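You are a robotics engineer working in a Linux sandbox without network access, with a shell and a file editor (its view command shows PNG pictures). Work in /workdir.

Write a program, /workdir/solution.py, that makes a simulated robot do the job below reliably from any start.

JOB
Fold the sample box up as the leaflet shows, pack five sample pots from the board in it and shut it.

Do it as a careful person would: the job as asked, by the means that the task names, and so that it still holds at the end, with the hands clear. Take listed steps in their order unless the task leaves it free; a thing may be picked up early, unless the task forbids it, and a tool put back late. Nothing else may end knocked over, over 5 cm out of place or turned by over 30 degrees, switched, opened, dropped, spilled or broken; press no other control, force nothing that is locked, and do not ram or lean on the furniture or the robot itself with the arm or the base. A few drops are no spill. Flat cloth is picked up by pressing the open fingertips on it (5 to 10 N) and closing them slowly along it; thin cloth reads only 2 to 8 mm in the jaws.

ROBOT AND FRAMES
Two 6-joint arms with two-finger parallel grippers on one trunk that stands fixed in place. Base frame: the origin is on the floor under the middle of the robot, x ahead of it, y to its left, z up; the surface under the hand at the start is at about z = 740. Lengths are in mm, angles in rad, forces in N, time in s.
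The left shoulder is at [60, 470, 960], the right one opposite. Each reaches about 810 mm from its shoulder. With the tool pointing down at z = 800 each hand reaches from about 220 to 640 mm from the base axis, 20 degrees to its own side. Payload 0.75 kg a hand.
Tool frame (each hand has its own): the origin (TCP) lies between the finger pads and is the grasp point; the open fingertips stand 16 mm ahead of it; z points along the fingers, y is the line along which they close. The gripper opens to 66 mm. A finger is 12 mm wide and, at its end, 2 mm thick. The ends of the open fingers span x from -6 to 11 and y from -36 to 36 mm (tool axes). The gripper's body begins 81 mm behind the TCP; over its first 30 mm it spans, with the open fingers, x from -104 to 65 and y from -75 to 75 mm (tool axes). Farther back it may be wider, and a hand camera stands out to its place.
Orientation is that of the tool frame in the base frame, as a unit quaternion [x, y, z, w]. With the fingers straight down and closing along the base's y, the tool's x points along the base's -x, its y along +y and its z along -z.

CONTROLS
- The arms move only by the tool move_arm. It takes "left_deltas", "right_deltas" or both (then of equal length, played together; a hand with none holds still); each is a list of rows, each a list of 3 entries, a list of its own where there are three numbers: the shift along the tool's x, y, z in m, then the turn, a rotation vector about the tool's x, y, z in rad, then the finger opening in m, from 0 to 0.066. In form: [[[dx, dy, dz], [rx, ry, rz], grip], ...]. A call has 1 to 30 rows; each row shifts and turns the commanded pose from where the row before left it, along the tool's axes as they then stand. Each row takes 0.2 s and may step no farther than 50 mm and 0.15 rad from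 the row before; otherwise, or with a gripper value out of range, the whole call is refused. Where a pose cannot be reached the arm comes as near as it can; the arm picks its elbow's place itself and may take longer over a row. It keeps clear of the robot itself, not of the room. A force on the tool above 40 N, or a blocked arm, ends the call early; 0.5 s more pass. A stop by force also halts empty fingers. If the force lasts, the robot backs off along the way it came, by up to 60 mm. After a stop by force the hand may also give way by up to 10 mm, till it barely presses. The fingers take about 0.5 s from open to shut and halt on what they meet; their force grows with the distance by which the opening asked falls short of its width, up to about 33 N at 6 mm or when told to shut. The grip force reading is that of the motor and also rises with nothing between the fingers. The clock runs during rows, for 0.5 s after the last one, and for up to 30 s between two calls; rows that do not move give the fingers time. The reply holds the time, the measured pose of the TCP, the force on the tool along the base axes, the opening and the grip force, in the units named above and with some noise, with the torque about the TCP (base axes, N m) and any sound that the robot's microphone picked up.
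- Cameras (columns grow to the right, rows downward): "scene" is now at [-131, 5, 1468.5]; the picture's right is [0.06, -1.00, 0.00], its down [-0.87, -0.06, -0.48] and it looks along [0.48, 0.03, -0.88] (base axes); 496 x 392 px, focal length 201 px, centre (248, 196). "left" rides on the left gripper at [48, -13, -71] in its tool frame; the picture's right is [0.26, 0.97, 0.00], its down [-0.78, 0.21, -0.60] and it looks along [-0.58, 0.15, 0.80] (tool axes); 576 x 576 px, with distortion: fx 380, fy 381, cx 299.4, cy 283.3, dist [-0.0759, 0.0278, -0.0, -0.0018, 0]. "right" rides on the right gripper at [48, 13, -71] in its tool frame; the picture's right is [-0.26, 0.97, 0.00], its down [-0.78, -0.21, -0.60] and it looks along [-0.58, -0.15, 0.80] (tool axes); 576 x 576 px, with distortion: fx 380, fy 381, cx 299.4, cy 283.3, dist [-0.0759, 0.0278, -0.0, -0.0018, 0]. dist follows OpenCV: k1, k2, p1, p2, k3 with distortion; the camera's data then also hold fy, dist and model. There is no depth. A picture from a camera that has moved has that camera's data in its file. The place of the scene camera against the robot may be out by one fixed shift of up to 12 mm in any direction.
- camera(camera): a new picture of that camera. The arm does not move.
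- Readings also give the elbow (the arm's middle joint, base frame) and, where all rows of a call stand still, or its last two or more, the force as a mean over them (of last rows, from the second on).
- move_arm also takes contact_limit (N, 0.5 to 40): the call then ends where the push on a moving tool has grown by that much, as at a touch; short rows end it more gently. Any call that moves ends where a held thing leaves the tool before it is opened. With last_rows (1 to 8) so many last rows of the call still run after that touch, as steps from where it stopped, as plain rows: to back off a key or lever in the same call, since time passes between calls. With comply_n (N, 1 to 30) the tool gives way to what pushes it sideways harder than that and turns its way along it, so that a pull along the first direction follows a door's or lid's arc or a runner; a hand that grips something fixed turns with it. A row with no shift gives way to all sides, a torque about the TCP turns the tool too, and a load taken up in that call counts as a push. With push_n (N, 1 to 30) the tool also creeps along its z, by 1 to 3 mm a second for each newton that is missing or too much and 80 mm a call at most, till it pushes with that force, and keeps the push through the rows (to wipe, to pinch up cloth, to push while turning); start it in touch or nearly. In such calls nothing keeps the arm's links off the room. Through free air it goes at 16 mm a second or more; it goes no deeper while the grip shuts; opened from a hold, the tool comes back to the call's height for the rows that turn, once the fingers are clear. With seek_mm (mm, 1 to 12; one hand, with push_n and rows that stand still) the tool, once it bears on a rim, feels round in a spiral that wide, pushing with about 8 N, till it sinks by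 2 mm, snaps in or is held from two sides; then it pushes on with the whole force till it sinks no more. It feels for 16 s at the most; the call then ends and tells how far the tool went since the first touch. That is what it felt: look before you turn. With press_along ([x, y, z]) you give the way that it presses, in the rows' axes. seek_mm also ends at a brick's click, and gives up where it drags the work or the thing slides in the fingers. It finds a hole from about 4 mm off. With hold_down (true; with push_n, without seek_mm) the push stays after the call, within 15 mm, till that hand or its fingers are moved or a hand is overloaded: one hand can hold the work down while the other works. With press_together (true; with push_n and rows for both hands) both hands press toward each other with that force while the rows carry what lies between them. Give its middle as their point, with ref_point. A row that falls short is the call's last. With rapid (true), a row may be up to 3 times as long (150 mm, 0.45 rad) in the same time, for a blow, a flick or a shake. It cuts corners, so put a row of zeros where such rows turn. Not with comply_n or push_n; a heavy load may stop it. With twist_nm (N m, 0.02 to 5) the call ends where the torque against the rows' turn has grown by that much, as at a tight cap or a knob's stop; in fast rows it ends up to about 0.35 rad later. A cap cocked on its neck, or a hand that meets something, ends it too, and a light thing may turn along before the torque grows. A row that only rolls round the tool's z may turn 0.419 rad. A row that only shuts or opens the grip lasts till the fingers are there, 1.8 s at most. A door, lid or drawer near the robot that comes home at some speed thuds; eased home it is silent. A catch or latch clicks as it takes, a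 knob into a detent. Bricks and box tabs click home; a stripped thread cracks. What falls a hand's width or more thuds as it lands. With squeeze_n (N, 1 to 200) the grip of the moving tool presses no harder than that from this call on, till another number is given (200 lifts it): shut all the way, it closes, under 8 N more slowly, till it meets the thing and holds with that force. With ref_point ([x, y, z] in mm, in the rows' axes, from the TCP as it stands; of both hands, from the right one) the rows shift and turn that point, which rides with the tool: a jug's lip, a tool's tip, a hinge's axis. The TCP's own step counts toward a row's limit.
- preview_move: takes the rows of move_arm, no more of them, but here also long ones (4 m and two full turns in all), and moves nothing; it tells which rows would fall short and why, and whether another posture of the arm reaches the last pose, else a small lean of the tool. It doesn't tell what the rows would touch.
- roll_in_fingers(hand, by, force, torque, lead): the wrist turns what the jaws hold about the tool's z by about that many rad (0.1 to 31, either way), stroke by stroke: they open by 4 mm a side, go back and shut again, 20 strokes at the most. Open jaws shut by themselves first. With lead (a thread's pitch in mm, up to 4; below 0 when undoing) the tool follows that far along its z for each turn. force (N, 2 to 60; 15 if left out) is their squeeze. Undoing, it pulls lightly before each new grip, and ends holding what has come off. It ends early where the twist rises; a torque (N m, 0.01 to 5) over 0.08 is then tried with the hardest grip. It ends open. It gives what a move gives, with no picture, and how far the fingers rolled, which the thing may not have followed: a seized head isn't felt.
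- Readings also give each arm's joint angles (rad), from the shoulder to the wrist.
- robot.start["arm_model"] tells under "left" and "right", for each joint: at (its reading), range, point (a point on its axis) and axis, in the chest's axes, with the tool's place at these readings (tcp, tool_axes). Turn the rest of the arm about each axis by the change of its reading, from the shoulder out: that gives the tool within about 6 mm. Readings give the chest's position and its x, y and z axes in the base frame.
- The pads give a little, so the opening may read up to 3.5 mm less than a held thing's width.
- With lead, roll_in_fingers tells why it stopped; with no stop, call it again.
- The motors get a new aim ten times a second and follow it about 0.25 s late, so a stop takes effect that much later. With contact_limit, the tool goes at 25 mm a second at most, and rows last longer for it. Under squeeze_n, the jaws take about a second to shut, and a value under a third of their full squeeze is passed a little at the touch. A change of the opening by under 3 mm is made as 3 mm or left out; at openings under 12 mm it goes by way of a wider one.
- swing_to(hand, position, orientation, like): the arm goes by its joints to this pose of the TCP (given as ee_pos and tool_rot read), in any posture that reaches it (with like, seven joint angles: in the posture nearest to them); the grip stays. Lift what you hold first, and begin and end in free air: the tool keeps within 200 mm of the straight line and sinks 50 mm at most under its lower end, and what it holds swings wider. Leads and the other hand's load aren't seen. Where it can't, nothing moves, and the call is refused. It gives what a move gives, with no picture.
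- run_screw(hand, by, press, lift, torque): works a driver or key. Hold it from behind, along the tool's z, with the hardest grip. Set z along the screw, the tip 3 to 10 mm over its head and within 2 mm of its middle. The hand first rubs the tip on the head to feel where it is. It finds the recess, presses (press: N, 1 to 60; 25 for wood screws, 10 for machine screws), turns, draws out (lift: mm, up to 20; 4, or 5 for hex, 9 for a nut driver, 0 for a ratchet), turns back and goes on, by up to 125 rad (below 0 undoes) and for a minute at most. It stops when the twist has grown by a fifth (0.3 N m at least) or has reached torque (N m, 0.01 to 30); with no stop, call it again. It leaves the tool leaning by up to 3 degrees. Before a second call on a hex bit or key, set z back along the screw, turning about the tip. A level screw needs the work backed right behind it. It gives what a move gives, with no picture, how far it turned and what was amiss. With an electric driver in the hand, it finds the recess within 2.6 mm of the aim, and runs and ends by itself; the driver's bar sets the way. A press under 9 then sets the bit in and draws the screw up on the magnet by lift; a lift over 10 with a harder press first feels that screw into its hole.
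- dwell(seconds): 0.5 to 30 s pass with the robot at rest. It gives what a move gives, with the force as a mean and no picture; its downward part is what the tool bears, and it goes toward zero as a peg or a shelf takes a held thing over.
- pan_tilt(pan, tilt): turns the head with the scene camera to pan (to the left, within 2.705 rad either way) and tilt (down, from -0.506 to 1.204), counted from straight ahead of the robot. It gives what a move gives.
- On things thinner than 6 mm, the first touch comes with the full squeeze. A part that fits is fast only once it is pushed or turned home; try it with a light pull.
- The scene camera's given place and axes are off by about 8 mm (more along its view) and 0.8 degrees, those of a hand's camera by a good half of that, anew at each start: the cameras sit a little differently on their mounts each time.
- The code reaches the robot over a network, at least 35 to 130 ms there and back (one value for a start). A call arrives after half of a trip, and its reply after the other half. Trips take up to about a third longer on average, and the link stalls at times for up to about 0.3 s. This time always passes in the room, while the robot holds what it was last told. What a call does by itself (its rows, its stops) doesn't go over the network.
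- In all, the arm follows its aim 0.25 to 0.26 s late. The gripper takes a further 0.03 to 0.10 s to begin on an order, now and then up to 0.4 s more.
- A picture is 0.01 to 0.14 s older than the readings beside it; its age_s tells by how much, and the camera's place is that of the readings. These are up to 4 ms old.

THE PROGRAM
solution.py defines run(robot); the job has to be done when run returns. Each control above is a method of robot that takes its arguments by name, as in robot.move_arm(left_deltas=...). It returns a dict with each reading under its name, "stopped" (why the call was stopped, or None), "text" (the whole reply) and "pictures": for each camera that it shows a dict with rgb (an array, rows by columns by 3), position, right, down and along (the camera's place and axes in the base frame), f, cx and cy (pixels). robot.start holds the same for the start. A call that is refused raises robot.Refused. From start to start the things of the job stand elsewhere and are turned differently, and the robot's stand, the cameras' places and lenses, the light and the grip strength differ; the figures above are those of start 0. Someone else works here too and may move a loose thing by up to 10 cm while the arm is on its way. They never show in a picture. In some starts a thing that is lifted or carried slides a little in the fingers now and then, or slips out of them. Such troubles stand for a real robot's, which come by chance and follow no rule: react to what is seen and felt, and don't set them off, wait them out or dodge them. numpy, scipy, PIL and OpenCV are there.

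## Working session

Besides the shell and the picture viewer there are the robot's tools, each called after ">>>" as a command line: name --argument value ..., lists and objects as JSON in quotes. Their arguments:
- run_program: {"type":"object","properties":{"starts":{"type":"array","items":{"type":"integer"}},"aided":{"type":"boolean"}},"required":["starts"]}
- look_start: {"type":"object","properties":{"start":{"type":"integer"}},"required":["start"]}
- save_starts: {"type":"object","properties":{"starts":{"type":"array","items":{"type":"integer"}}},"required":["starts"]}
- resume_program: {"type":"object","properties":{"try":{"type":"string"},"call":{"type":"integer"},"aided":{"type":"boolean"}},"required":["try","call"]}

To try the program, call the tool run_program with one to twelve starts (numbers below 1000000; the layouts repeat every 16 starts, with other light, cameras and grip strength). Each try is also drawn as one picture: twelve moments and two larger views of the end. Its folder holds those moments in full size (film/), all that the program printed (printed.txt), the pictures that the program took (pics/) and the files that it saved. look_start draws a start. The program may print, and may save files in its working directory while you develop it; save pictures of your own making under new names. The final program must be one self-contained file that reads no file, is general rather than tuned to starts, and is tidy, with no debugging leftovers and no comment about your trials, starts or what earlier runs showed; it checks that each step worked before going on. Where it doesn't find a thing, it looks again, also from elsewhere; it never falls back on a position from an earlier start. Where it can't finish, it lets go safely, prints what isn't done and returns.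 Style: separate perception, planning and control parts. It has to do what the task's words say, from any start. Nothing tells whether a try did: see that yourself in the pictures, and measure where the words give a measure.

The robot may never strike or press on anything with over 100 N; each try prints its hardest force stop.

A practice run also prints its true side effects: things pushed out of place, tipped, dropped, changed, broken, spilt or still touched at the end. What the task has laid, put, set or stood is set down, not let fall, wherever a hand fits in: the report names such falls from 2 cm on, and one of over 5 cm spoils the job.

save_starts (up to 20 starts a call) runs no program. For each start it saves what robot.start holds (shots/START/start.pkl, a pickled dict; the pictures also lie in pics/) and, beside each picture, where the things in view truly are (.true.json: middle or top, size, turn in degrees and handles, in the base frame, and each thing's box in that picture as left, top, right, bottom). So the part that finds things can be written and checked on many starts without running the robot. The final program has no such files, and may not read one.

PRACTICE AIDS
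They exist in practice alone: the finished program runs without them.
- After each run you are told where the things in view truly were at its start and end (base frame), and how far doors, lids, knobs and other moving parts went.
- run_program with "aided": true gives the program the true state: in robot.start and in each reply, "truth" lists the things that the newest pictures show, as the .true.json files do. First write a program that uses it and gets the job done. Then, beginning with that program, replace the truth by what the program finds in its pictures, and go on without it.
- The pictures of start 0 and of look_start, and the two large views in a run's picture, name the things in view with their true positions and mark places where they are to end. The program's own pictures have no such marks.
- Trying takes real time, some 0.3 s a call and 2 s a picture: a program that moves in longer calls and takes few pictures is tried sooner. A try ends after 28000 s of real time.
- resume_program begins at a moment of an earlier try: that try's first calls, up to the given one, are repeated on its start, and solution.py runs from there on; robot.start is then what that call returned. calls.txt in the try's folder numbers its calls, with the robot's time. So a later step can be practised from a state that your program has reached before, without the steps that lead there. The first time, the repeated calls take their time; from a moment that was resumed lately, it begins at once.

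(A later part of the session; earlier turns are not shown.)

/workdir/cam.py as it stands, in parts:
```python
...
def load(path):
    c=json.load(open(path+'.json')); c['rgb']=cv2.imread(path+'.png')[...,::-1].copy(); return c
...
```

```bash
cd /workdir; cat src/d_control.py; cat dev/h.py
```

```text
# ======================================================================================================================
# Control
# ======================================================================================================================

SAG = np.array([0.0, 2.1, 2.0, 6.0, 3.0, 0.0]) / 1000
FRICTION = np.array([0.3, 5.6, 4.5, 2.3, 3.3, 2.5]) / 1000
FRICTION_PER_LOAD = np.array([0.0, 1.0, 1.0, 5.0, 3.0, 0.0]) / 1000
ROW_SHIFT, ROW_TURN, ROW_JOINT, ROWS_PER_CALL, MOST_PAUSES, MOST_ERROR = 42.0, 0.14, 0.17, 30, 8, 9.0


@dataclass
class Servo:
    """What is known of one arm: the joint angles ordered and aimed at, and the way that each joint last went."""
    ordered: np.ndarray
    aim: np.ndarray
    grip: float
    drift: np.ndarray = field(default_factory=lambda: np.zeros(6))
    in_step: bool = False


class Rig:
    """Moves the soft arms to true poses, allowing for their calibration, sag, friction and load."""

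    def __init__(self, robot):
        self.robot, self.reading, self.clicks = robot, robot.start, 0
        self.calibration = first_calibrations(robot.start)
        self.servo = {hand: Servo(self.read_joints(hand), self.read_joints(hand), self.gap(hand)) for hand in HANDS}

    def forget_calibration(self):
        self.calibration = first_calibrations(self.robot.start)

    def read_joints(self, hand):
        return read_joints(self.reading, hand)

    def joints(self, hand):
        return self.read_joints(hand) + self.calibration[hand].joints

    def gap(self, hand):
        return read_gap(self.reading, hand)

    def balls(self, hand):
        return Arm(hand, self.joints(hand)).balls(self.gap(hand))[None]

    def force(self, hand):
        return np.array(self.reading[hand + '_ft_force'], float)

    def torque(self, hand):
        return np.array(self.reading[hand + '_torque'], float)

    def pose(self, hand, side=0):
        """Where the hand truly is, as a stroke of one pose."""
        arm, gap = Arm(hand, self.joints(hand)), self.gap(hand)
        tip = arm.tcp + self.calibration[hand].shift + arm.rot @ fingertip(arm.rot, side, gap)
        return Stroke.of_tip(tip, arm.rot, gap, side, self.servo[hand].grip)

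    def locate(self, hand, stroke):
        """Where the point of the hand truly is that the stroke's last pose has as its tip."""
        now = self.pose(hand)
        return now.tcp[0] + now.rot[0] @ stroke.rot[-1].T @ (stroke.tip[-1] - stroke.tcp[-1])

    def within_reach(self, hand, stroke):
        return joint_room(hand, solve_arm(hand, stroke.tcp - self.calibration[hand].shift, stroke.rot)) > -15

    def follow(self, hand, stroke, **options):
        """Plays a stroke; tells whether it ran to its end."""
        calibration = self.calibration[hand]
        if not self.within_reach(hand, stroke).all():
            raise Trouble(f'a pose is beyond the reach of the {hand} arm')
        joints = solve_arm(hand, stroke.tcp - calibration.shift, stroke.rot)
        load = Arm(hand, joints).torques(stroke.tip - calibration.shift, stroke.force)
        return self.follow_joints(hand, joints, stroke.grip, load, **options)

    def follow_joints(self, hand, joints, grips, load=0.0, carrying=False, **options):
        """Unless a thing is being carried, it is no reason to stop that the fingers lose touch."""
        servo, other = self.servo[hand], self.servo[OTHER[hand]]
        orders, grips = self.orders_for(hand, joints, load), np.broadcast_to(grips, len(joints))
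        done, pauses = 0, 0
        while done < len(orders):
            rows, served, kept = [], [], other.ordered
            for number in range(done, len(orders)):
                more = self.rows_between(hand, servo.ordered, orders[number], grips[number])
                if len(rows) + len(more) > ROWS_PER_CALL and rows:
                    break
                rows, served = rows + more, served + [number] * len(more)
                servo.ordered, servo.grip = orders[number], float(grips[number])
            done = served[-1] + 1
            if not self.call('move_arm', **{hand + '_deltas': rows}, **options):
                row, pauses = re.search(r'row (\d+).*left the tool', self.reading['stopped']), pauses + 1
                if carrying or not row or pauses > MOST_PAUSES:
                    return False
                self.restore(OTHER[hand], kept)
                done = min(served[int(row[1]) - 1] + 1, len(orders) - 1)
        return True

    def orders_for(self, hand, joints, load):
        servo, aims = self.servo[hand], joints - self.calibration[hand].joints
        weights = Arm(hand, joints).weight_torques()
        orders = aims + load / JOINT_STIFFNESS - SAG * weights
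        for aim, order, weight in zip(aims, orders, weights):
            servo.drift, servo.aim = np.clip(servo.drift + (aim - servo.aim) / 0.004, -1, 1), aim
            order += servo.drift * (FRICTION + FRICTION_PER_LOAD * np.abs(weight))
        return np.clip(orders, JOINT_RANGE[:, 0] + 0.002, JOINT_RANGE[:, 1] - 0.002)

    def restore(self, hand, order):
        """Gives a hand back the order that a stop has taken from it."""
        servo = self.servo[hand]
        rows, servo.ordered = self.rows_between(hand, servo.ordered, order, servo.grip), order
        self.call('move_arm', **{hand + '_deltas': rows})

    @staticmethod
    def rows_between(hand, start, end, grip):
        for count in itertools.count(max(1, int(np.ceil(np.abs(end - start).max() / ROW_JOINT)))):
            arm = Arm(hand, np.linspace(start, end, count + 1))
            back = np.swapaxes(arm.rot[:-1], 1, 2)
            shifts, turns = rotate(back, np.diff(arm.tcp, axis=0)), to_rotvec(back @ arm.rot[1:])
            if np.linalg.norm(shifts, axis=1).max() <= ROW_SHIFT and np.linalg.norm(turns, axis=1).max() <= ROW_TURN:
                return [[list(shift / 1000), list(by), float(grip) / 1000] for shift, by in zip(shifts, turns)]

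    def call(self, control, **arguments):
        try:
            self.reading = getattr(self.robot, control)(**arguments)
        except self.robot.Refused as refusal:
            for hand in HANDS:
                self.lose_step(hand)
            raise Trouble(f'{control} was refused: {refusal}') from None
        self.clicks += str(self.reading.get('heard')).count('click')
        if self.reading['stopped']:
            for hand in HANDS:
                self.lose_step(hand)
        return not self.reading['stopped']

    def lose_step(self, hand):
        """After a stop the robot holds the arm where it is, without pushing; its aim is no longer known exactly."""
        servo, joints = self.servo[hand], self.read_joints(hand)
        servo.ordered, servo.in_step = joints - SAG * Arm(hand, self.joints(hand)).weight_torques(), False

    def regain_step(self, hand):
        """In free air, sets the robot's aim to the one on record, which rows can only change by steps."""
        servo = self.servo[hand]
        if not servo.in_step:
            arm = Arm(hand, servo.ordered)
            servo.in_step = self.call('swing_to', hand=hand, position=arm.tcp.tolist(),
                                      orientation=Rotation.from_matrix(arm.rot).as_quat().tolist())

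    def move(self, hand, stroke, **options):
        if not self.follow(hand, stroke, **options):
            raise Trouble(f'the {hand} hand was stopped: {self.reading["stopped"]}')

    def wait(self, seconds):
        self.call('dwell', seconds=seconds)

    def touch(self, hand, stroke):
        """Follows a stroke that ends on a level surface, and sets the hand's height by it; tells the error found."""
        calibration = self.calibration[hand]
        self.move(hand, stroke)
        error = self.locate(hand, stroke)[2] - stroke.tip[-1, 2]
        if abs(error) > MOST_ERROR:
            raise Trouble(f'the {hand} hand has not come down where it should')
        calibration.shift, self.servo[hand].aim = calibration.shift - Z * error, self.read_joints(hand)
        return error

    def press(self, hand, pose, newtons):
        """Feels for the level surface that the pose names, from just above it, and presses a fingertip on it."""
        calibration, shift = self.calibration[hand], self.calibration[hand].shift
        try:
            error = self.touch(hand, pose[[0] * 3].shifted(vectors(0, 0, [6, 3, 1])) + pose.pushing(-3 * Z))
            error += self.touch(hand, pose[[0, 0]].pushing(-newtons * Z))
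            if abs(error) > MOST_ERROR or self.force(hand)[2] < newtons / 4:
                raise Trouble(f'the {hand} hand does not press where it should')
        except Trouble:
            calibration.shift = shift
            raise

    def picture(self, camera):
        self.wait(0.5)
        reply = self.robot.camera(camera=camera)
        return View(camera, reply['pictures'][camera], self.reading, self.calibration)


# ---- development harness ----
import pickle,glob,io,time,os,traceback
np.set_printoptions(precision=1,suppress=True,linewidth=220)
G=globals()
import builtins,sys
OUT=[]
def print(*a,**k):
    OUT.append(' '.join(map(str,a)))
    if LOUD: builtins.print(*a,**k)
LOUD=False
def fail():
    t=traceback.format_exc(limit=-3);OUT.append(t);builtins.print(' | '.join(l.strip() for l in t.split('\n') if l.strip().startswith(('File','<','T','V','I','K','A','N')))[-400:])
class Pk(pickle.Pickler):
    def persistent_id(s,o):
        if isinstance(o,type) and G.get(o.__name__) is o and o.__module__==Trouble.__module__: return o.__name__
        if isinstance(o,Spy): return 'ROBOT'
class Up(pickle.Unpickler):
    robot=None
    def persistent_load(s,n): return s.robot if n=='ROBOT' else G[n]
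def dumps(o): f=io.BytesIO();Pk(f).dump(o);return f.getvalue()
def loads(b,robot=None): u=Up(io.BytesIO(b));u.robot=robot;return u.load()
def ab(k): return ''.join(w[0] for w in k.split()).upper() if k!='lid' else 'LID'
class Spy:
    def __init__(s,robot):
        s.r,s.Refused,s.start,s.truth,s.n=robot,robot.Refused,robot.start,{},0;s.log=[];s.take(robot.start)
    def take(s,r):
        pots=[t for t in r.get('truth') or [] if t['name']=='sample pot' and 'centre' in t]
        if pots: s.truth['pots']=pots
        for t in r.get('truth') or []: s.truth[t['name'].replace('sample box ','')]=t
        s.time=r.get('time',getattr(s,'time',0));s.last=r
    def __getattr__(s,k):
        f=getattr(s.r,k)
        def g(**kw):
            r=f(**kw);s.n+=1;s.take(r)
            s.log.append(f"{s.n} {k} "+' '.join(f"{h[0]} {np.round(r[h+'_ee_pos'],1)} F{np.round(r[h+'_ft_force'])} g{r[h+'_finger_gap']}" for h in HANDS if h+'_deltas' in kw)+f" {len(kw.get('left_deltas',kw.get('right_deltas',[])))}")
            if r.get('stopped') and 'left the tool' not in r['stopped']: print('\n'.join('      '+l for l in s.log[-3:]))
            if r.get('stopped'): print('   STOP',s.n,k,r['stopped'][:90])
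            snd=[l for l in r.get('text','').split('\n') if re.search('click|sound|hear|thud|crack|microph',l)]
            if snd: print('   SOUND',s.n,snd,[k for k in r if re.search('sound|hear|mic',k)])
            if 'short' in r.get('text',''): print('   SHORT',s.n,[l for l in r['text'].split('\n') if 'short' in l][0][:160])
            return r
        return g
    def box(s):
        t=s.truth['sample box'];return Box(*t['centre'][:2],t['yaw'],{n:s.truth.get(n,{}).get('now',0.) for n in list(PANELS)[1:]})
LAST={}
def show(b):
    ch={k:a for k,a in b.angles.items() if abs(a-LAST.get(k,0))>1.5};LAST.update(ch)
    return f"{b.x:.0f},{b.y:.0f},{b.yaw:.0f} "+' '.join(f'{ab(k)}:{a:.0f}' for k,a in ch.items())
class Dev(Job):
    cheat=False;quiet=False;film=();false_alarm=False
    def __init__(s,robot,prev=None):
        s.spy=Spy(robot);s.marks={};s.looks=[];s.stage=None;s.extra={}
        if not robot.start.get('time',1)>0: Job.__init__(s,s.spy)
        else:
            for f in sorted(glob.glob('/workdir/runs/*/marks.pkl'))[::-1]:
                s.marks=pickle.load(open(f,'rb'))
                if any(abs(v[0]-robot.start['time'])<.35 for v in s.marks.values()): print(f);break
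            else: raise Trouble('no mark')
            s.stage=min(list(s.marks)[::-1],key=lambda k:abs(s.marks[k][0]-robot.start['time']));t,s.spy.n,b=s.marks[s.stage]
            print('resume',s.stage,t,robot.start['time']);st,T=loads(b,s.spy);s.__dict__.update(st);s.spy.truth={**T,**s.spy.truth}
            s.marks={k:v for k,v in s.marks.items() if v[0]<=t}
    def state(s): return {k:v for k,v in s.__dict__.items() if k not in('spy','marks','looks','stage')}
    def mark(s,name):
        while name in s.marks: name+="'"
        r=s.rig.reading;s.rig.reading={k:v for k,v in r.items() if k!='pictures'}
        s.marks[name]=(s.spy.time,s.spy.n,dumps((s.state(),s.spy.truth)));s.rig.reading=r
        print(f'== {name} call {s.spy.n} t {s.spy.time:.0f}',show(s.spy.box()) if 'sample box' in s.spy.truth else '')
    def do(s,name,f,*a):
        if name in s.marks: return
        f(*a);s.mark(name)
    def note(s,tag,*v):
        if not s.quiet: print('  ',tag,*[x if isinstance(x,str) else np.round(x,1) for x in v],'|',show(s.spy.box()) if 'sample box' in s.spy.truth else '')
    def tip(s,tag,hand,side=0):
        F=s.spy.box().frame;p=s.rig.pose(hand,side);s.note(f'{tag} {hand[0]}',F.into(p.tip[0]),s.rig.force(hand)@F.rot,s.rig.gap(hand))
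    def trace(s,tag,hand,stroke,parts=1,**kw):
        for rows in np.array_split(np.arange(len(stroke)),parts):
            part=stroke[rows];s.rig.move(hand,part,**kw);F=s.world.box.frame
            s.note(tag,F.into(part.tip[-1]).round(),'err',(s.rig.locate(hand,part)-part.tip[-1])@F.rot,'F',(s.rig.force(hand)@F.rot).round(),s.rig.gap(hand))
            if s.film: s.spy.camera(camera=hand);print('      ',' '.join(f'{ab(k)} {s.spy.box().frame.into(s.spy.truth[k]["centre"]).round()}' for k in s.film))
    def sight(s,view,reach=0,sweep=0,in_doubt=(),held=()):
        aided='sample box' in s.spy.truth
        s.looks.append(dumps(dict(n=s.spy.n,world=s.world,reach=reach,in_doubt=in_doubt,truth=s.spy.box() if aided else None,views=[packview(view)])))
        b,share=Job.sight(s,view,reach,sweep,in_doubt,held)
        if aided:
            t=s.spy.box();d=b.place-t.place;d[2]=wrap(d[2])
            print('   fit',s.spy.n,view.camera[0],reach,f'{share:.2f}',d,' '.join(f'{ab(k)}:{a-t.angles[k]:+.0f}' for k,a in b.angles.items() if abs(a-t.angles[k])>6))
        else: print('   fit',s.spy.n,view.camera[0],reach,f'{share:.2f}',b.place)
        return b,share
    def mark_before(s,plan,step):
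        print('  plan',step.name,plan.hand,round(plan.merit),plan.way.cost);s.mark('before '+step.name)
    def carry(s,plan):
        print('  carry',plan.hand,plan.start.round(),plan.goal.round(),round(plan.merit),'lean',np.degrees(np.arccos(-plan.pick.rot[0,2,2])).round())
        Job.carry(s,plan);s.mark('pot')
    def work(s):
        if s.world is None: s.survey();s.mark('survey')
        s.fold(FOLDING,CLOSING)
        if 'pots' not in s.done: s.pack()
        s.fold(CLOSING)
    def save(s):
        open('out.txt','w').write('\n'.join(OUT)+'\n');open('log.txt','w').write('\n'.join(s.spy.log));pickle.dump(s.marks,open('marks.pkl','wb'));pickle.dump(s.looks,open('looks.pkl','wb'))
def packview(v):
    d=dict(v.__dict__);d['tones']=cv2.imencode('.jpg',np.clip(np.exp(v.tones)-10,0,255).round().astype(np.uint8),[1,97,cv2.IMWRITE_JPEG_SAMPLING_FACTOR,cv2.IMWRITE_JPEG_SAMPLING_FACTOR_444])[1];d['blind']=np.packbits(v.blind);return d
def unpackview(d):
    v=View.__new__(View);v.__dict__.update(d);v.tones=np.log(cv2.imdecode(d['tones'],1).astype(np.float32)+10);v.blind=np.unpackbits(d['blind'])[:v.tones[...,0].size].reshape(v.tones.shape[:2])>0;return v
```

```bash
cd /workdir; sed -n 1,300p src/e_job.py
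```

```text
# ======================================================================================================================
# The job: looking after the world
# ======================================================================================================================

WELL_SEEN, SEEN, MOVED = 0.6, 0.45, 15.0


class Astray(Trouble):
    """A thing is not where it was; nothing has been touched."""


class Bench:
    """Keeps the picture of the world up to date, and moves the hands about in it."""

    def __init__(self, robot):
        self.rig, self.world, self.false_alarm = Rig(robot), None, False

    def travel(self, hand, joints, grip, laden=False):
        rig = self.rig
        rig.regain_step(hand)
        route = plan_travel(hand, rig.joints(hand), joints, max(grip, rig.gap(hand)), self.world, rig.balls(OTHER[hand]), laden)
        if not rig.follow_joints(hand, route, grip, carrying=laden):
            raise Trouble(f'the {hand} arm was stopped on its way: {rig.reading["stopped"]}')

    def park(self, hand):
        if np.abs(self.rig.joints(hand) - park_joints(hand))[:3].max() > 0.1:
            self.travel(hand, park_joints(hand), self.rig.servo[hand].grip)

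    def reach(self, hand, stroke, laden=False):
        """Travels to where a stroke begins."""
        joints = solve_arm(hand, stroke.tcp[0] - self.rig.calibration[hand].shift, stroke.rot[0])
        self.travel(hand, joints, stroke.grip[0], laden)

    def withdraw(self, hand):
        """Wherever a hand is at work, it opens a little and draws back along its fingers."""
        rig = self.rig
        now, gap = rig.pose(hand), rig.gap(hand)
        if now.tip[0, 2] < TABLE_Z + 180 and now.rot[0, 2, 2] < 0:
            gaps = np.minimum(gap + np.array([3, 6, 10, 14, 18]), FULL_GAP)
            opened = replace(now[[0] * 5], gap=gaps, grip=gaps).shifted(vectors(0, 0, [0, 1, 2, 3, 4]))
            away = opened + opened.onward(80 * unit(Z - now.rot[0, :, 2]), 12)
            rig.follow(hand, away[:max(1, np.argmin(np.r_[rig.within_reach(hand, away), False]))])

    def view(self, hand, points, distance, taken=()):
        rig = self.rig
        joints = plan_view(hand, rig.calibration[hand].seat, points, distance, self.world, rig.balls(OTHER[hand]),
                           rig.joints(hand), taken)
        if joints is None:
            raise Trouble(f'the {hand} camera cannot be brought over the place')
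        self.travel(hand, joints, FULL_GAP)
        return rig.picture(hand)

    def survey(self):
        """Finds all things, and calibrates arms and cameras on the flat blank, which must lie still meanwhile."""
        rig = self.rig
        for hand in HANDS:
            rig.regain_step(hand)
            rig.follow_joints(hand, park_joints(hand)[None], FULL_GAP)
        for pan in (None, None, 0.25, -0.2, 0.0):
            if pan is not None:
                rig.call('pan_tilt', pan=pan, tilt=1.05)
            rig.forget_calibration()
            scene = rig.picture('scene')
            blank = find_blank(scene)
            self.world = blank and find_world(scene, blank.box)
            if self.world and self.calibrate_on(blank, scene):
                scene = rig.picture('scene')
                box, share = fit_box(scene, blank.box, ())
                self.note('survey', share, apart(box, blank.box))
                self.world = find_world(scene, blank.box)
                if self.world and share > SEEN and apart(box, blank.box) < 5:
                    return
        raise Trouble('the blank and the board are not to be found')

    def calibrate_on(self, blank, scene):
        views = [scene]
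        for hand in HANDS:
            taken = []
            for distance in (330, 260, 260, 300):
                view = self.view(hand, blank.box.rim(50), distance, taken)
                if not taken:
                    find_mount(view)
                taken.append(view)
                if match_view(view, blank, self.world.fixtures()) > WELL_SEEN:
                    views.append(view)
                    calibrate(views, blank)
            self.park(hand)
            self.note('views', len(views))
            if sum(view.camera == hand for view in views) < 3:
                return False
        return True

    def sight(self, view, reach=0, sweep=0, in_doubt=(), held=()):
        screens = [*self.world.screens(), *held]
        if reach:
            return find_box(view, self.world.box, screens, reach, sweep, in_doubt)
        return fit_box(view, self.world.box, screens)

    def look(self, in_doubt=()):
        """Finds the box anew, and the angles of the panels in doubt; gives the last view and the box as seen in it."""
        hand = min(HANDS, key=lambda hand: np.linalg.norm(SHOULDER[hand] - self.world.box.frame.origin))
        taken, sights = [], []
        self.park(OTHER[hand])
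        while len(sights) < (3 if in_doubt else 1):
            missed = len(taken) - len(sights)
            if missed > 3:
                raise Trouble('the box is not to be seen as it should be')
            if missed % 2 and not sights:
                self.park(hand)
                box, share = self.sight(self.rig.picture('scene'), 130 * (missed + 1) / 2, 60 * missed, in_doubt)
                self.world = self.world.at(box.place) if share > SEEN else self.world
            taken.append(self.view(hand, self.world.box.rim(50), 350, taken))
            box, share = self.sight(taken[-1], 54, 24, in_doubt)
            if share > WELL_SEEN - 0.04 * missed:
                sights.append((taken[-1], box))
                self.world = self.world.at(box.place)
        self.world = self.world.bent(find_angles(sights, self.world.screens(), in_doubt))
        return sights[-1]

    def take_stock(self, false_pots=()):
        """Finds the pots anew: in the box, then in the scene, then with the hands' cameras from all over the table."""
        def add(view, middle, reach):
            for x, y, _ in find_pots(view, middle, reach, CARD * 2, 0.5):
                known = [*self.world.pots, *false_pots]
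                if (len(self.world.pots) + len(self.world.packed) < POT_COUNT and self.world.may_stand(x, y)
                        and all(np.hypot(x - other[0], y - other[1]) > POT_RADIUS for other in known)):
                    self.world.pots.append(self.world.foot(x, y))

        view, frame = self.look()[0], self.world.box.frame
        packed = [frame.into(foot)[:2] for foot in find_pots(view, frame.origin[:2], (100, 100), CARD) if self.world.in_box(foot)]
        self.world = replace(self.world, pots=[], packed=packed)
        for hand in HANDS:
            self.park(hand)
        scene = self.rig.picture('scene')
        self.world.board = refind_board(scene, self.world.board)
        add(scene, *SEARCHED)
        for x, y in [self.world.board[:2], frame.origin[:2], *grid((330, 560), (-200, 50, 300, 520))]:
            if len(self.world.pots) + len(self.world.packed) >= POT_COUNT:
                break
            hand = 'left' if y > 0 else 'right'
            self.park(OTHER[hand])
            add(self.view(hand, vectors(*(grid((-90, 90), (-90, 90)) + (x, y)).T, TABLE_Z), 350), (x, y), (190, 190))
        self.note('stock', len(self.world.pots), len(self.world.packed))


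# ======================================================================================================================
# The job: the steps
# ======================================================================================================================

SETTING_TIME, ONE_CARD, DOUBLE_WALL, JAMMED, POT_HELD = 6.0, (1.0, 5.0), (6.5, 13.0), 22.0, (32.0, 46.0)


class Hands(Bench):
    """Does single steps as they were planned, and feels whether they work."""

    def placed(self, plan):
        frame = self.world.box.frame @ plan.way.frame
        return {name: stroke.placed(frame) for name, stroke in plan.way.strokes.items()}

    def confirm(self, hand, held=()):
        """From where the hand is, and past what it holds, sees that the box is still there, and just where."""
        view = self.rig.picture(hand)
        box, share = self.sight(view, held=held)
        if share < WELL_SEEN:
            box, share = max((box, share), self.sight(view, 40, 16, held=held), key=lambda found: found[1])
        excused, self.false_alarm = self.false_alarm, False
        if share >= SEEN and apart(box, self.world.box) < 2 * MOVED:
            self.world = self.world.at(box.place)
        elif not excused:
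            raise Astray('the box is not where it was')

    def begin(self, plan, first='descend'):
        """Brings the hands to their work, and gives the strokes for where the box is then seen to be."""
        rig, other = self.rig, OTHER[plan.hand]
        self.park(other)
        self.reach(plan.hand, self.placed(plan)[first])
        if plan.hold:
            self.reach(other, plan.hold.shifted(70 * Z))
        self.confirm(plan.hand)
        if plan.hold:
            rig.move(other, plan.hold.shifted(70 * Z).onward(-58 * Z, 20))
            rig.press(other, plan.hold, 20)
        return self.placed(plan)

    def let_go(self, plan):
        if plan.hold:
            self.rig.move(OTHER[plan.hand], plan.hold + plan.hold.onward(70 * Z, 15))
            self.park(OTHER[plan.hand])

    def expect(self, hand, least, most, complaint):
        self.note(complaint[:14], self.rig.gap(hand))
        if not least <= self.rig.gap(hand) <= most:
            raise Trouble(complaint)

    def level(self, plan, strokes):
        """Seats one fingertip after the other; gives the strokes, turned by as much as the hand was out of level."""
        rig, hand = self.rig, plan.hand
        axis = (self.world.box.frame @ plan.way.frame).rot[:, 1]
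        rig.move(hand, strokes['descend'])
        for _ in range(3):
            rig.press(hand, strokes['outer seat'], SEAT_PUSH)
            bias = -rig.touch(hand, strokes['inner seat']) / SEAT_LEVER
            self.note('seat', np.degrees(bias))
            strokes = {name: stroke.turned(from_rotvec(bias * axis)) for name, stroke in strokes.items()}
            if abs(np.degrees(bias)) < SEAT_ROCK / 2:
                return strokes
        raise Trouble('the fingers do not come to stand level')

    def prise(self, hand, strokes, angle):
        """Lifts a flap off the table, from the angle that it has. A harder squeeze would make the inner finger slide."""
        lifts = sum(name.startswith('pinch') for name in strokes)
        for number in range(np.searchsorted([*FLAP_LIFTS[1:], FLAP_LIFTS[-1] + 14], angle + 3), lifts):
            pinch, rock = strokes[f'pinch {number}'], strokes[f'rock {number}']
            self.rig.move(hand, pinch, squeeze_n=9.5)
            pinched = self.rig.gap(hand)
            self.rig.move(hand, rock)
            self.rig.wait(1.5)
            slipped = self.rig.gap(hand) < rock.grip[-1] + 2
            self.note('rock', pinched - pinch.gap[-1], self.rig.gap(hand) - rock.gap[-1])
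            self.rig.move(hand, strokes[f'ease {number}'])
            if slipped:
                raise Trouble('the edge has slipped off the finger')

    def fold_flap(self, plan, step):
        rig, hand = self.rig, plan.hand
        strokes = self.level(plan, self.begin(plan))
        self.prise(hand, strokes, self.world.box.angles[step.panels[0]])
        rig.move(hand, strokes['fork'])
        rig.move(hand, strokes['shut'], squeeze_n=25)
        self.expect(hand, *ONE_CARD, 'the flap is not between the fingers')
        rig.move(hand, strokes['fold'])
        rig.wait(SETTING_TIME)
        self.expect(hand, *ONE_CARD, 'the flap has left the fingers')
        rig.move(hand, strokes['return'])
        if 'crease' in strokes:
            rig.move(hand, strokes['part'])
            rig.press(hand, strokes['anchor'], 18)
            rig.move(hand, strokes['crease'], squeeze_n=25)
            rig.wait(SETTING_TIME)
            self.note('peak')
        rig.move(hand, strokes['leave'])

    def fold_ear(self, plan, step):
        rig, hand = self.rig, plan.hand
        strokes = self.begin(plan)
        first = int(np.searchsorted([end - 25 for _, _, end, _ in EAR_SWEEPS[:-1]], self.world.box.angles[step.panels[0]]))
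        for sweep in range(first, len(EAR_SWEEPS)):
            if sweep == first:
                rig.move(hand, strokes[f'anchor {sweep}'][[0] * 3].shifted(vectors(0, 0, [75, 45, 15])))
            rig.press(hand, strokes[f'anchor {sweep}'], 16)
            rig.move(hand, strokes[f'sweep {sweep}'], squeeze_n=20)
            rig.wait(SETTING_TIME / (len(EAR_SWEEPS) - sweep))
            self.expect(hand, ONE_CARD[0], JAMMED, 'the ear has not come along')
            rig.move(hand, strokes[f'return {sweep}'])

    def fold_wall(self, plan, step):
        rig, hand = self.rig, plan.hand
        strokes = self.begin(plan)
        rig.move(hand, strokes['descend'] + strokes['hold'], squeeze_n=25)
        self.expect(hand, *ONE_CARD, 'the wall is not between the fingers')
        rig.move(hand, strokes['leave'])

    def fold_front(self, plan, step):
        """Goes on from where the three panels of the front wall stand."""
        rig, hand = self.rig, plan.hand
        wall, top, inner = (self.world.box.angles[name] for name in FRONT[:3])
        flat = wall < 25 and top == 0
        strokes = self.begin(plan, 'descend' if flat else 'enter')
        if flat:
            strokes = self.level(plan, strokes)
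            self.prise(hand, strokes, inner)
            rig.move(hand, strokes['stand'])
            rig.wait(SETTING_TIME / 2)
            self.note('stood')
        rig.move(hand, strokes['sink' if flat else 'enter'])
        if top == 0:
            rig.move(hand, strokes['clamp'], squeeze_n=200)
            self.expect(hand, *ONE_CARD, 'the inner wall is not between the fingers')
            rig.move(hand, strokes['twist'])
            rig.wait(SETTING_TIME)
            self.expect(hand, ONE_CARD[0], DOUBLE_WALL[0], 'the inner wall has left the fingers')
            self.world = self.world.bent({'wall top': rest_angle(90)})
            rig.move(hand, strokes['part'])
        self.roll_over(hand, strokes)
        self.let_go(plan)

    def roll_over(self, hand, strokes):
        """Takes the inner wall down over the ears, and works it lower till its tabs click."""
        rig, clicks = self.rig, self.rig.clicks
        rig.move(hand, strokes['rear'] + strokes['roll'], squeeze_n=200)
        self.note('rolled')
        rig.move(hand, strokes['squeeze'])
        self.expect(hand, *DOUBLE_WALL, 'the inner wall has not come down')
        self.world = self.world.bent({'wall top': 80.0})
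        for shears in range(1, 7):
            rig.move(hand, strokes['shear'])
            self.note('sheared', rig.gap(hand))
            rig.move(hand, strokes['regrip'])
```

```bash
cd /workdir; sed -n 300,540p src/e_job.py
```

```text
            rig.move(hand, strokes['regrip'])
            if shears > 2 and rig.clicks > clicks:
                break
        rig.move(hand, strokes['leave'])
        if rig.clicks == clicks:
            raise Trouble('the tabs have not clicked')

    def fold_back(self, plan, step):
        rig, hand = self.rig, plan.hand
        strokes = self.begin(plan)
        rig.move(hand, strokes['descend'] + strokes['hold'], squeeze_n=12)
        self.expect(hand, *ONE_CARD, 'the wing is not between the fingers')
        rig.move(hand, strokes['rise'])
        rig.wait(SETTING_TIME)
        self.expect(hand, *ONE_CARD, 'the wing has left the fingers')
        rig.move(hand, strokes['sink'] + strokes['leave'])
        self.let_go(plan)

    def fold_lid(self, plan, step):
        rig, back, front = self.rig, plan.hand, plan.partner.hand
        tucking = self.begin(plan.partner)
        self.reach(back, self.placed(plan)['descend'])
        self.confirm(back)
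        sweeping = self.placed(plan)
        rig.move(front, tucking['descend'])
        rig.move(back, sweeping['descend'] + sweeping['sweep'])
        self.note('swept')
        for name in ('take', 'push', 'tuck', 'slip', 'press'):
            rig.move(front, tucking[name])
            self.note(name, rig.force(front) @ self.world.box.frame.rot)
        rig.wait(SETTING_TIME)
        rig.move(front, tucking['leave'])
        rig.move(back, sweeping['leave'])
        rig.wait(SETTING_TIME)

    def slide(self, plan, places):
        """Takes hold of the box and moves it through these places."""
        rig, hand = self.rig, plan.hand
        strokes = self.begin(plan)
        home = self.world.box.frame.inverse()
        rig.move(hand, strokes['descend'])
        if plan.way.touching:
            rig.move(hand, strokes['hold'], squeeze_n=25)
            self.expect(hand, *ONE_CARD, 'the wall is not between the fingers')
            held = strokes['hold'][-1].shifted(2 * Z)
        else:
            rig.press(hand, strokes['hold'], 12)
            held = strokes['hold']
        path = [held.placed(on_table(place) @ home) for place in places[1:]]
        path = sum(path[1:], path[0])
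        if not plan.way.touching:
            path = path.pushing(6 * unit(np.diff(path.tip, axis=0, prepend=held.tip)) - 12 * Z)
        self.world = self.world.at(places[len(places) // 2])
        rig.move(hand, path)
        self.world = self.world.at(places[-1])
        rig.move(hand, self.placed(plan)['leave'])

    def spot_pot(self, hand, foot):
        """Where the pot truly stands that is expected at this foot, or None."""
        seen = find_pots(self.rig.picture(hand), foot[:2], (24, 24), foot[2] - TABLE_Z)
        return seen[0] if seen else None

    def pick(self, plan):
        rig, hand = self.rig, plan.hand
        self.park(OTHER[hand])
        self.reach(hand, plan.pick.shifted(plan.start + HOVER * Z))
        foot = self.spot_pot(hand, plan.start)
        if foot is None:
            raise Astray('a pot is not where it was')
        self.note('pot', foot - plan.start)
        self.world = self.world.without(plan.start)
        pick = plan.pick.shifted(foot)
        rig.move(hand, pick.shifted(HOVER * Z).onward(-HOVER * Z, 20))
        rig.move(hand, replace(pick, grip=np.zeros(1))[[0] * 5], squeeze_n=15)
        self.expect(hand, *POT_HELD, 'the pot is not between the fingers')
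        return foot

    def set_down(self, hand, pose):
        """Lowers the held pot from above, till the hand has this pose, and lets go of it."""
        held = replace(pose, grip=np.zeros(1))
        self.rig.move(hand, held.shifted(HOVER * Z).onward((8 - HOVER) * Z, 18) + held.shifted(8 * Z).onward(-10 * Z, 3.5), carrying=True)
        self.rig.move(hand, pose[[0] * 3] + pose.onward(HOVER * Z, 20))

    def carry(self, plan):
        """A pot that cannot be taken to its goal is put back."""
        rig, hand, box = self.rig, plan.hand, self.world.box
        home, goal = plan.pick.shifted(self.pick(plan)), plan.goal
        try:
            rig.move(hand, replace(home, grip=np.zeros(1)).onward(HOVER * Z, 16), carrying=True)
            self.reach(hand, replace(plan.place, grip=np.zeros(1)).shifted(goal + HOVER * Z), laden=True)
            if self.world.in_box(goal):
                self.confirm(hand, [pot_solid(goal + HOVER * Z, 4)])
                goal = self.world.box.frame.out(box.frame.into(goal))
            self.expect(hand, *POT_HELD, 'the pot has slipped')
        except Trouble:
            rig.wait(1)
            if rig.gap(hand) > POT_HELD[0]:
                self.reach(hand, replace(home, grip=np.zeros(1)).shifted(HOVER * Z), laden=True)
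                self.set_down(hand, home)
            raise
        self.set_down(hand, plan.place.shifted(goal))
        foot = self.spot_pot(hand, goal)
        if foot is None:
            raise Trouble('the pot does not stand where it was put')
        self.note('stands', foot - goal)
        if self.world.in_box(foot):
            self.world.packed.append(self.world.box.frame.into(foot)[:2])
        else:
            self.world.pots.append(foot)


# ======================================================================================================================
# The job: order, checks and second tries
# ======================================================================================================================

MOST_TROUBLES = 25


class Job(Hands):
    def __init__(self, robot):
        super().__init__(robot)
        self.done, self.spent, self.troubles = set(), [], 0

    def work(self):
        self.survey()
        self.fold(FOLDING, CLOSING)
        self.pack()
        self.fold(CLOSING)

    def left_undone(self):
        steps = [step.name for step in sum(FOLDING, [])] + ['pots'] + [step.name for step in sum(CLOSING, [])]
        return [name for name in steps if name not in self.done]

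    def agenda(self, groups):
        return [group for group in ([step for step in group if step.name not in self.done] for group in groups) if group]

    def fold(self, groups, later=()):
        """Works through groups of steps; those of one group may come in any order."""
        while self.agenda(groups):
            plan = step = None
            try:
                plan, step = self.next_step(self.agenda([*groups, *later]))
                self.mark_before(plan, step)
                getattr(self, 'fold_' + step.kind)(plan, step)
                before = self.world.box
                self.world = self.world.bent(step.result)
                _, seen = self.look()
                if not step.holds(seen) or apart(seen, before) > 2 * MOVED:
                    raise Trouble(f'the {step.name} may not have stayed')
            except Trouble as trouble:
                touched = plan is not None and not isinstance(trouble, Astray)
                if touched:
                    self.spent.append(plan.way)
                self.recover(trouble, step.panels if touched else ())
                if not touched or not step.holds(self.world.box):
                    continue
            self.done.add(step.name)
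            self.mark(step.name)

    def pack(self):
        """Packs the pots, where the lid is to be shut if the box can be taken there, and counts them."""
        false_pots, placed = [], False
        while 'pots' not in self.done:
            plan = None
            try:
                self.take_stock(false_pots)
                if len(self.world.packed) >= POT_COUNT:
                    self.done.add('pots')
                elif not placed:
                    placed = True
                    self.move_box(CLOSING)
                self.mark('before pots')
                while len(self.world.packed) < POT_COUNT:
                    plan = plan_packing(self.world)
                    if plan is None:
                        placed = False
                        raise Trouble('no pot is in sight and in reach')
                    self.carry(plan)
            except Trouble as trouble:
                if plan and str(trouble).startswith('a pot is not'):
                    false_pots = false_pots[-1:] + [plan.start]
                self.recover(trouble)
        self.mark('pots')

    def recover(self, trouble, in_doubt=()):
        """Takes the hands away and finds the box anew; gives up when there has been too much trouble."""
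        while True:
            self.note('TROUBLE', str(trouble))
            self.troubles += 1
            if self.troubles > MOST_TROUBLES:
                raise trouble
            try:
                for hand in HANDS:
                    self.withdraw(hand)
                before = self.world.box
                self.look(in_doubt)
                self.false_alarm = isinstance(trouble, Astray) and apart(before, self.world.box) < MOVED / 2
                self.note('found', *[self.world.box.angles[name] for name in in_doubt])
                return
            except Trouble as more:
                trouble = more

    def next_step(self, agenda):
        """A plan for one of the steps that are due, after moving the box if that makes room for it."""
        for least in (GOOD_ROOM, -np.inf):
            plans = [(choose([way for way in step.ways if way not in self.spent] or step.ways, self.world, AMPLE - 5)
                      or choose(step.ways, self.world), step) for step in agenda[0]]
            plans = [(plan, step) for plan, step in plans if plan and plan.merit >= least]
            if plans:
                return max(plans, key=lambda entry: entry[0].merit)
            self.move_box(agenda)
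        raise Trouble(f'the {agenda[0][0].name} cannot be reached')

    def move_box(self, agenda):
        path = plan_station(self.world, agenda)
        self.note('station', *([] if path is None else [path[-1]]))
        while path is not None and len(path) > 1:
            plan, part = plan_slide(self.world, path)
            if not plan:
                return
            self.slide(plan, part)
            self.look()
            if apart(self.world.box, self.world.box.at(part[-1])) > 3 * MOVED:
                raise Trouble('the box has not followed the hand')
            path = path[len(part) - 1:]

    def stand_clear(self):
        for move, hand in itertools.product((self.withdraw, self.park), HANDS) if self.world else ():
            with contextlib.suppress(Trouble):
                move(hand)


def run(robot):
    job = Job(robot)
    try:
        job.work()
    except Trouble as trouble:
        print(f'Giving up: {trouble}. Not done: {", ".join(job.left_undone())}.')
    finally:
        job.stand_clear()
```

```bash
cd /workdir; ls runs | tail -30; ls runs/099_start12 runs/099_start12/film; tail -40 runs/099_start12/out.txt; cat mont.py; cat ed.py
```

```text
090_start6
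090_start9
091_start1
091_start12
091_start6
091_start9
092_start0
092_start12
092_start4
092_start6
092_start9
093_start0
094_start0
095_start1
096_start1
097_start1
098_start1
099_start0
099_start12
099_start4
099_start6
099_start8
099_start9
100_start0
100_start6
100_start8
101_start12
101_start3
101_start4
101_start6
runs/099_start12:
calls.txt
film
film.png
log.txt
looks.pkl
marks.pkl
out.txt
pics
printed.txt
solution.py

runs/099_start12/film:
00_0s.png
01_68s.png
02_110s.png
03_179s.png
04_252s.png
05_399s.png
06_556s.png
07_813s.png
08_954s.png
09_1178s.png
10_1313s.png
11_1597s.png
== pot''''' call 550 t 1428 343,147,-32 
  carry left [270.   2. 740.] [278. 153. 743.] 16 lean 12.0
   pot [-0.9 -0.7  0. ] | 343,147,-32 
   the pot is not 38.8 | 343,147,-32 
   fit 560 l 0 0.58 [-5.7 -0.4  0.5] IW:-10 LF:+7 LLW:+11
   fit 560 l 40 0.45 [-5.8 -0.5  0.5] WT:+8 IW:-7 LF:+7 LLW:+11
   the pot has sl 38.8 | 343,147,-32 
   stands [-1.5  2.1  0. ] | 343,147,-32 
== pot'''''' call 564 t 1458 343,147,-32 
  carry right [ 453. -200.  749.] [270.   0. 740.] 16 lean 0.0
   pot [ 3.7 -0.1  0. ] | 343,147,-32 
   the pot is not 38.8 | 343,147,-32 
   the pot has sl 38.8 | 343,147,-32 
   stands [0.2 0.7 0. ] | 343,147,-32 
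== pot''''''' call 576 t 1482 343,147,-32 
  carry left [270.   1. 740.] [368.  96. 743.] 16 lean 12.0
   pot [-2.1 -0.8  0. ] | 343,147,-32 
   the pot is not 38.5 | 343,147,-32 
   fit 587 l 0 0.58 [-7.9  0.9  0.8] WT:+7 IW:-10 LF:+7 LLW:+11
   fit 587 l 40 0.35 [-23.3 -38.2   9.6] WT:+8 IW:-8 LF:+7 LLW:+11
   the pot has sl 38.5 | 343,147,-32 
   stands [-5.1  2.3  0. ] | 343,147,-32 
== pot'''''''' call 591 t 1513 343,147,-32 
   fit 594 l 54 0.70 [-5.6  1.3  0.6] WT:+6 IW:-9 LF:+7
   stock 0 5 | 343,147,-32 
== before pots' call 597 t 1525 343,147,-32 
== pots call 597 t 1525 343,147,-32 
  plan lid left 20 0.0
== before lid call 597 t 1525 343,147,-32 
   fit 600 r 0 0.58 [-8.   4.   0.5] WT:+17 LF:+7 LLW:+18
   fit 600 r 40 0.66 [-6.   4.8  0.6] IW:-7 LF:+7 LLW:+17
   fit 603 l 0 0.67 [-7.5  1.6  0.4] WT:+7 IW:-8 LLW:+11
   swept | 344,147,-32 IW:97 BW:90 LID:48 LBE:90
   take [0.7 5.1 0.4] | 346,144,-32 BW:83 LID:61 LF:113
   push [  2.9 -23.9  12.3] | 358,157,-27 LID:65 LF:124
   tuck [ 3.4 -0.2  4.5] | 358,157,-27 BW:85 LID:64 LF:120
   slip [ 1.   6.5 -1.2] | 350,149,-29 BW:90 LID:61 LF:111
   press [ 2.3 -4.6  3.7] | 350,149,-29 BW:88 LID:72 LF:107
   fit 619 l 54 0.64 [-11.2  -4.1   0.5] WT:+8 IW:-7 BW:+23 LID:+42 RLW:-11 LF:+19 LS:+6
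== lid call 619 t 1591 346,145,-29 BW:68 LID:41 LF:71 LBE:86
import cv2,numpy as np,glob,sys
def mont(ims,cols,scale=1.0,out='tmp/a.png'):
    H=max(i.shape[0] for i in ims);W=max(i.shape[1] for i in ims)
    ims=[np.pad(i,((0,H-i.shape[0]),(0,W-i.shape[1]),(0,0))) for i in ims]
    while len(ims)%cols: ims.append(ims[0]*0)
    g=np.vstack([np.hstack(ims[i:i+cols]) for i in range(0,len(ims),cols)])
    if scale!=1: g=cv2.resize(g,None,fx=scale,fy=scale,interpolation=cv2.INTER_AREA if scale<1 else cv2.INTER_CUBIC)
    cv2.imwrite(out,g)
if __name__=='__main__':
    # mont.py run pattern slice cols scale
    run=glob.glob(f'runs/{int(sys.argv[1]):03d}_*')[0]
    fs=sorted(glob.glob(f'{run}/pics/*{sys.argv[2]}.png'))
    fs=eval('fs['+sys.argv[3]+']') if ':' in sys.argv[3] else [fs[int(i)] for i in sys.argv[3].split(',')]
    ims=[]
    for f in fs:
        im=cv2.imread(f)
        if 'scene' in f:
            im=cv2.resize(im[60:300,110:390],(576,494),interpolation=cv2.INTER_CUBIC)
        else: im=im[::-1,::-1].copy()
        im=(255*(im/255.)**0.75).astype(np.uint8)
        cv2.putText(im,f.split('/')[-1][:-4],(5,25),0,0.8,(0,255,255),2); ims.append(im)
    mont(ims,int(sys.argv[4]),float(sys.argv[5]))
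def sub(f,a,b,n=1):
    f={'A':'src/a_base.py','B':'src/b_vision.py','C':'src/c_plan.py','D':'src/d_control.py','J':'src/e_job.py','H':'dev/h.py'}.get(f,f)
    s=open(f).read(); assert s.count(a)>=1,(f,a); assert n==0 or s.count(a)==1,('many',f,a); open(f,'w').write(s.replace(a,b))
def between(f,a,b,new):
    f={'A':'src/a_base.py','B':'src/b_vision.py','C':'src/c_plan.py','D':'src/d_control.py','J':'src/e_job.py','H':'dev/h.py'}.get(f,f)
    s=open(f).read(); assert s.count(a)==1,(f,a,s.count(a)); i=s.index(a); j=s.index(b,i+1); open(f,'w').write(s[:i]+new+s[j:])
```

```bash
cd /workdir; tail -25 runs/089_start1/out.txt; cat dev/x12.py dev/x11.py dev/x10.py; python - <<'E'
import json
t=json.load(open('shots/0/pics/000_scene.true.json')) if False else None
E
ls shots | head -30; ls shots/0
```

```text
== pot''''''' call 562 t 1424 344,146,-26 
  carry left [269.   2. 740.] [377.  98. 743.] 13 lean 12.0
   pot [-0.  -0.1  0. ] | 344,146,-26 
   the pot is not 40.5 | 344,146,-26 
   fit 573 l 0 0.56 [-4.2 -1.8  0.6] WT:+8 IW:-11 LLW:+10
   fit 573 l 40 0.49 [10.8 29.8  0.4] WT:+9 IW:-9 LLW:+10
   the pot has sl 40.5 | 344,146,-26 
   stands [1.4 1.6 0. ] | 344,146,-26 
== pot'''''''' call 577 t 1454 344,146,-26 
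   fit 580 l 54 0.67 [-2.1 -0.2  0.5] WT:+10 IW:-10 LLW:+7
   stock 0 5 | 344,146,-26 
== before pots' call 583 t 1465 344,146,-26 
== pots call 583 t 1465 344,146,-26 
  plan lid left 20 0.0
== before lid call 583 t 1465 344,146,-26 
   fit 586 r 0 0.63 [-5.8  1.4  0.6] WT:+7 IW:-9 LLW:+17
   fit 589 l 0 0.74 [-3.5 -3.4  0.2] IW:-14 LF:+7 LLW:+10
   swept | 344,146,-26 RBE:90 BW:90 LID:53 LBE:90
   take [1.9 0.8 4. ] | 344,148,-26 BW:84 LID:69
   push [ -1.6 -12.    2.7] | 345,149,-26 BW:90 LF:108
   tuck [ 1.9  5.9 -1.5] | 344,148,-26 LID:79 LF:98
   slip [ 0.6  8.9 -1.6] | 340,142,-26 LID:81 LF:96
   press [0.6 0.6 3.4] | 340,142,-26 LID:90 LF:90
   fit 605 l 54 0.83 [-2.1  2.4 -0.2] WT:+11 IW:-8 RLW:-10
== lid call 605 t 1531 340,142,-26 
MOST_TROUBLES=2
def run(robot):
    j=Dev(robot)
    try:
        if j.world is None: j.survey();j.mark('survey')
        j.fold(FOLDING[:5],FOLDING[5:]+CLOSING);j.stand_clear()
    except Exception: fail()
    finally: j.save()
def run(robot):
    j=Dev(robot);rig=j.rig
    try:
        plan=choose(hem_ways(),j.world,AMPLE-5);hand=plan.hand;st=j.begin(plan);F=j.world.box.frame@plan.way.frame;t0=j.spy.box().frame@plan.way.frame
        r0=plan.way.strokes['anchor'].rot[0];flip=int(np.sign(r0[0,1]));lean=float(np.round(np.degrees(np.arcsin(-r0[1,2]))))
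        def Fn(): return F@t0.inverse()@j.spy.box().frame@plan.way.frame
        def log(tag):
            b=j.spy.box();now=b.frame@plan.way.frame
            print(f"  {tag:6s} gap {rig.gap(hand):4.1f} WT {b.angles['wall top']:3.0f} IW {b.angles['inner wall']:3.0f} box {t0.into(now.origin)[0]:4.1f} in",Fn().into(rig.pose(hand,flip).tip[0])[[0,2]],'out',Fn().into(rig.pose(hand,-flip).tip[0])[[0,2]],'F',(rig.force(hand)@F.rot).round(),rig.reading[hand+'_grip_force'])
        def A(xa,tilts,gaps,grips,P,fr=None): return Stroke.of_tip(vectors(xa,0,CARD),hand_rot(0,tilts,lean,flip),gaps,flip,grips,-P*Z).placed(fr or F)
        rig.move(hand,st['descend'])
        XA=11;w=XA+8.2;P=20
        rig.press(hand,A(XA,3,66,66,0),18);log('anchor')
        gaps=np.r_[ramp(66,w,5),[w]*3]
        rig.move(hand,A(XA,np.interp(gaps,[w,40],[-6,1]),gaps,np.where(gaps>w,gaps,w-3),P),squeeze_n=30);log('close')
        t=-6
        for k,t1 in enumerate((0,6,12,18,24,32,40)):
            g=max(w-3-3*((k+1)*2//3+0),0) if k<6 else 0
            rig.move(hand,A(XA,ramp(t,t1,3),max(g+3,7),g,P));t=t1;log(f't{t1} g{g:.0f}')
        rig.move(hand,A(XA,np.linspace(40,-6,9),np.linspace(9,21,9),np.linspace(12,24,9),10));log('ease')
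    except Exception: fail()
    finally: j.save()
MOST_TROUBLES=2
def run(robot):
    j=Dev(robot)
    try:
        if j.world is None: j.survey();j.mark('survey')
        j.fold(FOLDING[2:4]);j.stand_clear()
    except Exception: fail()
    finally: j.save()
0
1
10
11
12
13
14
15
2
3
4
5
6
7
8
9
pics
start.pkl
```

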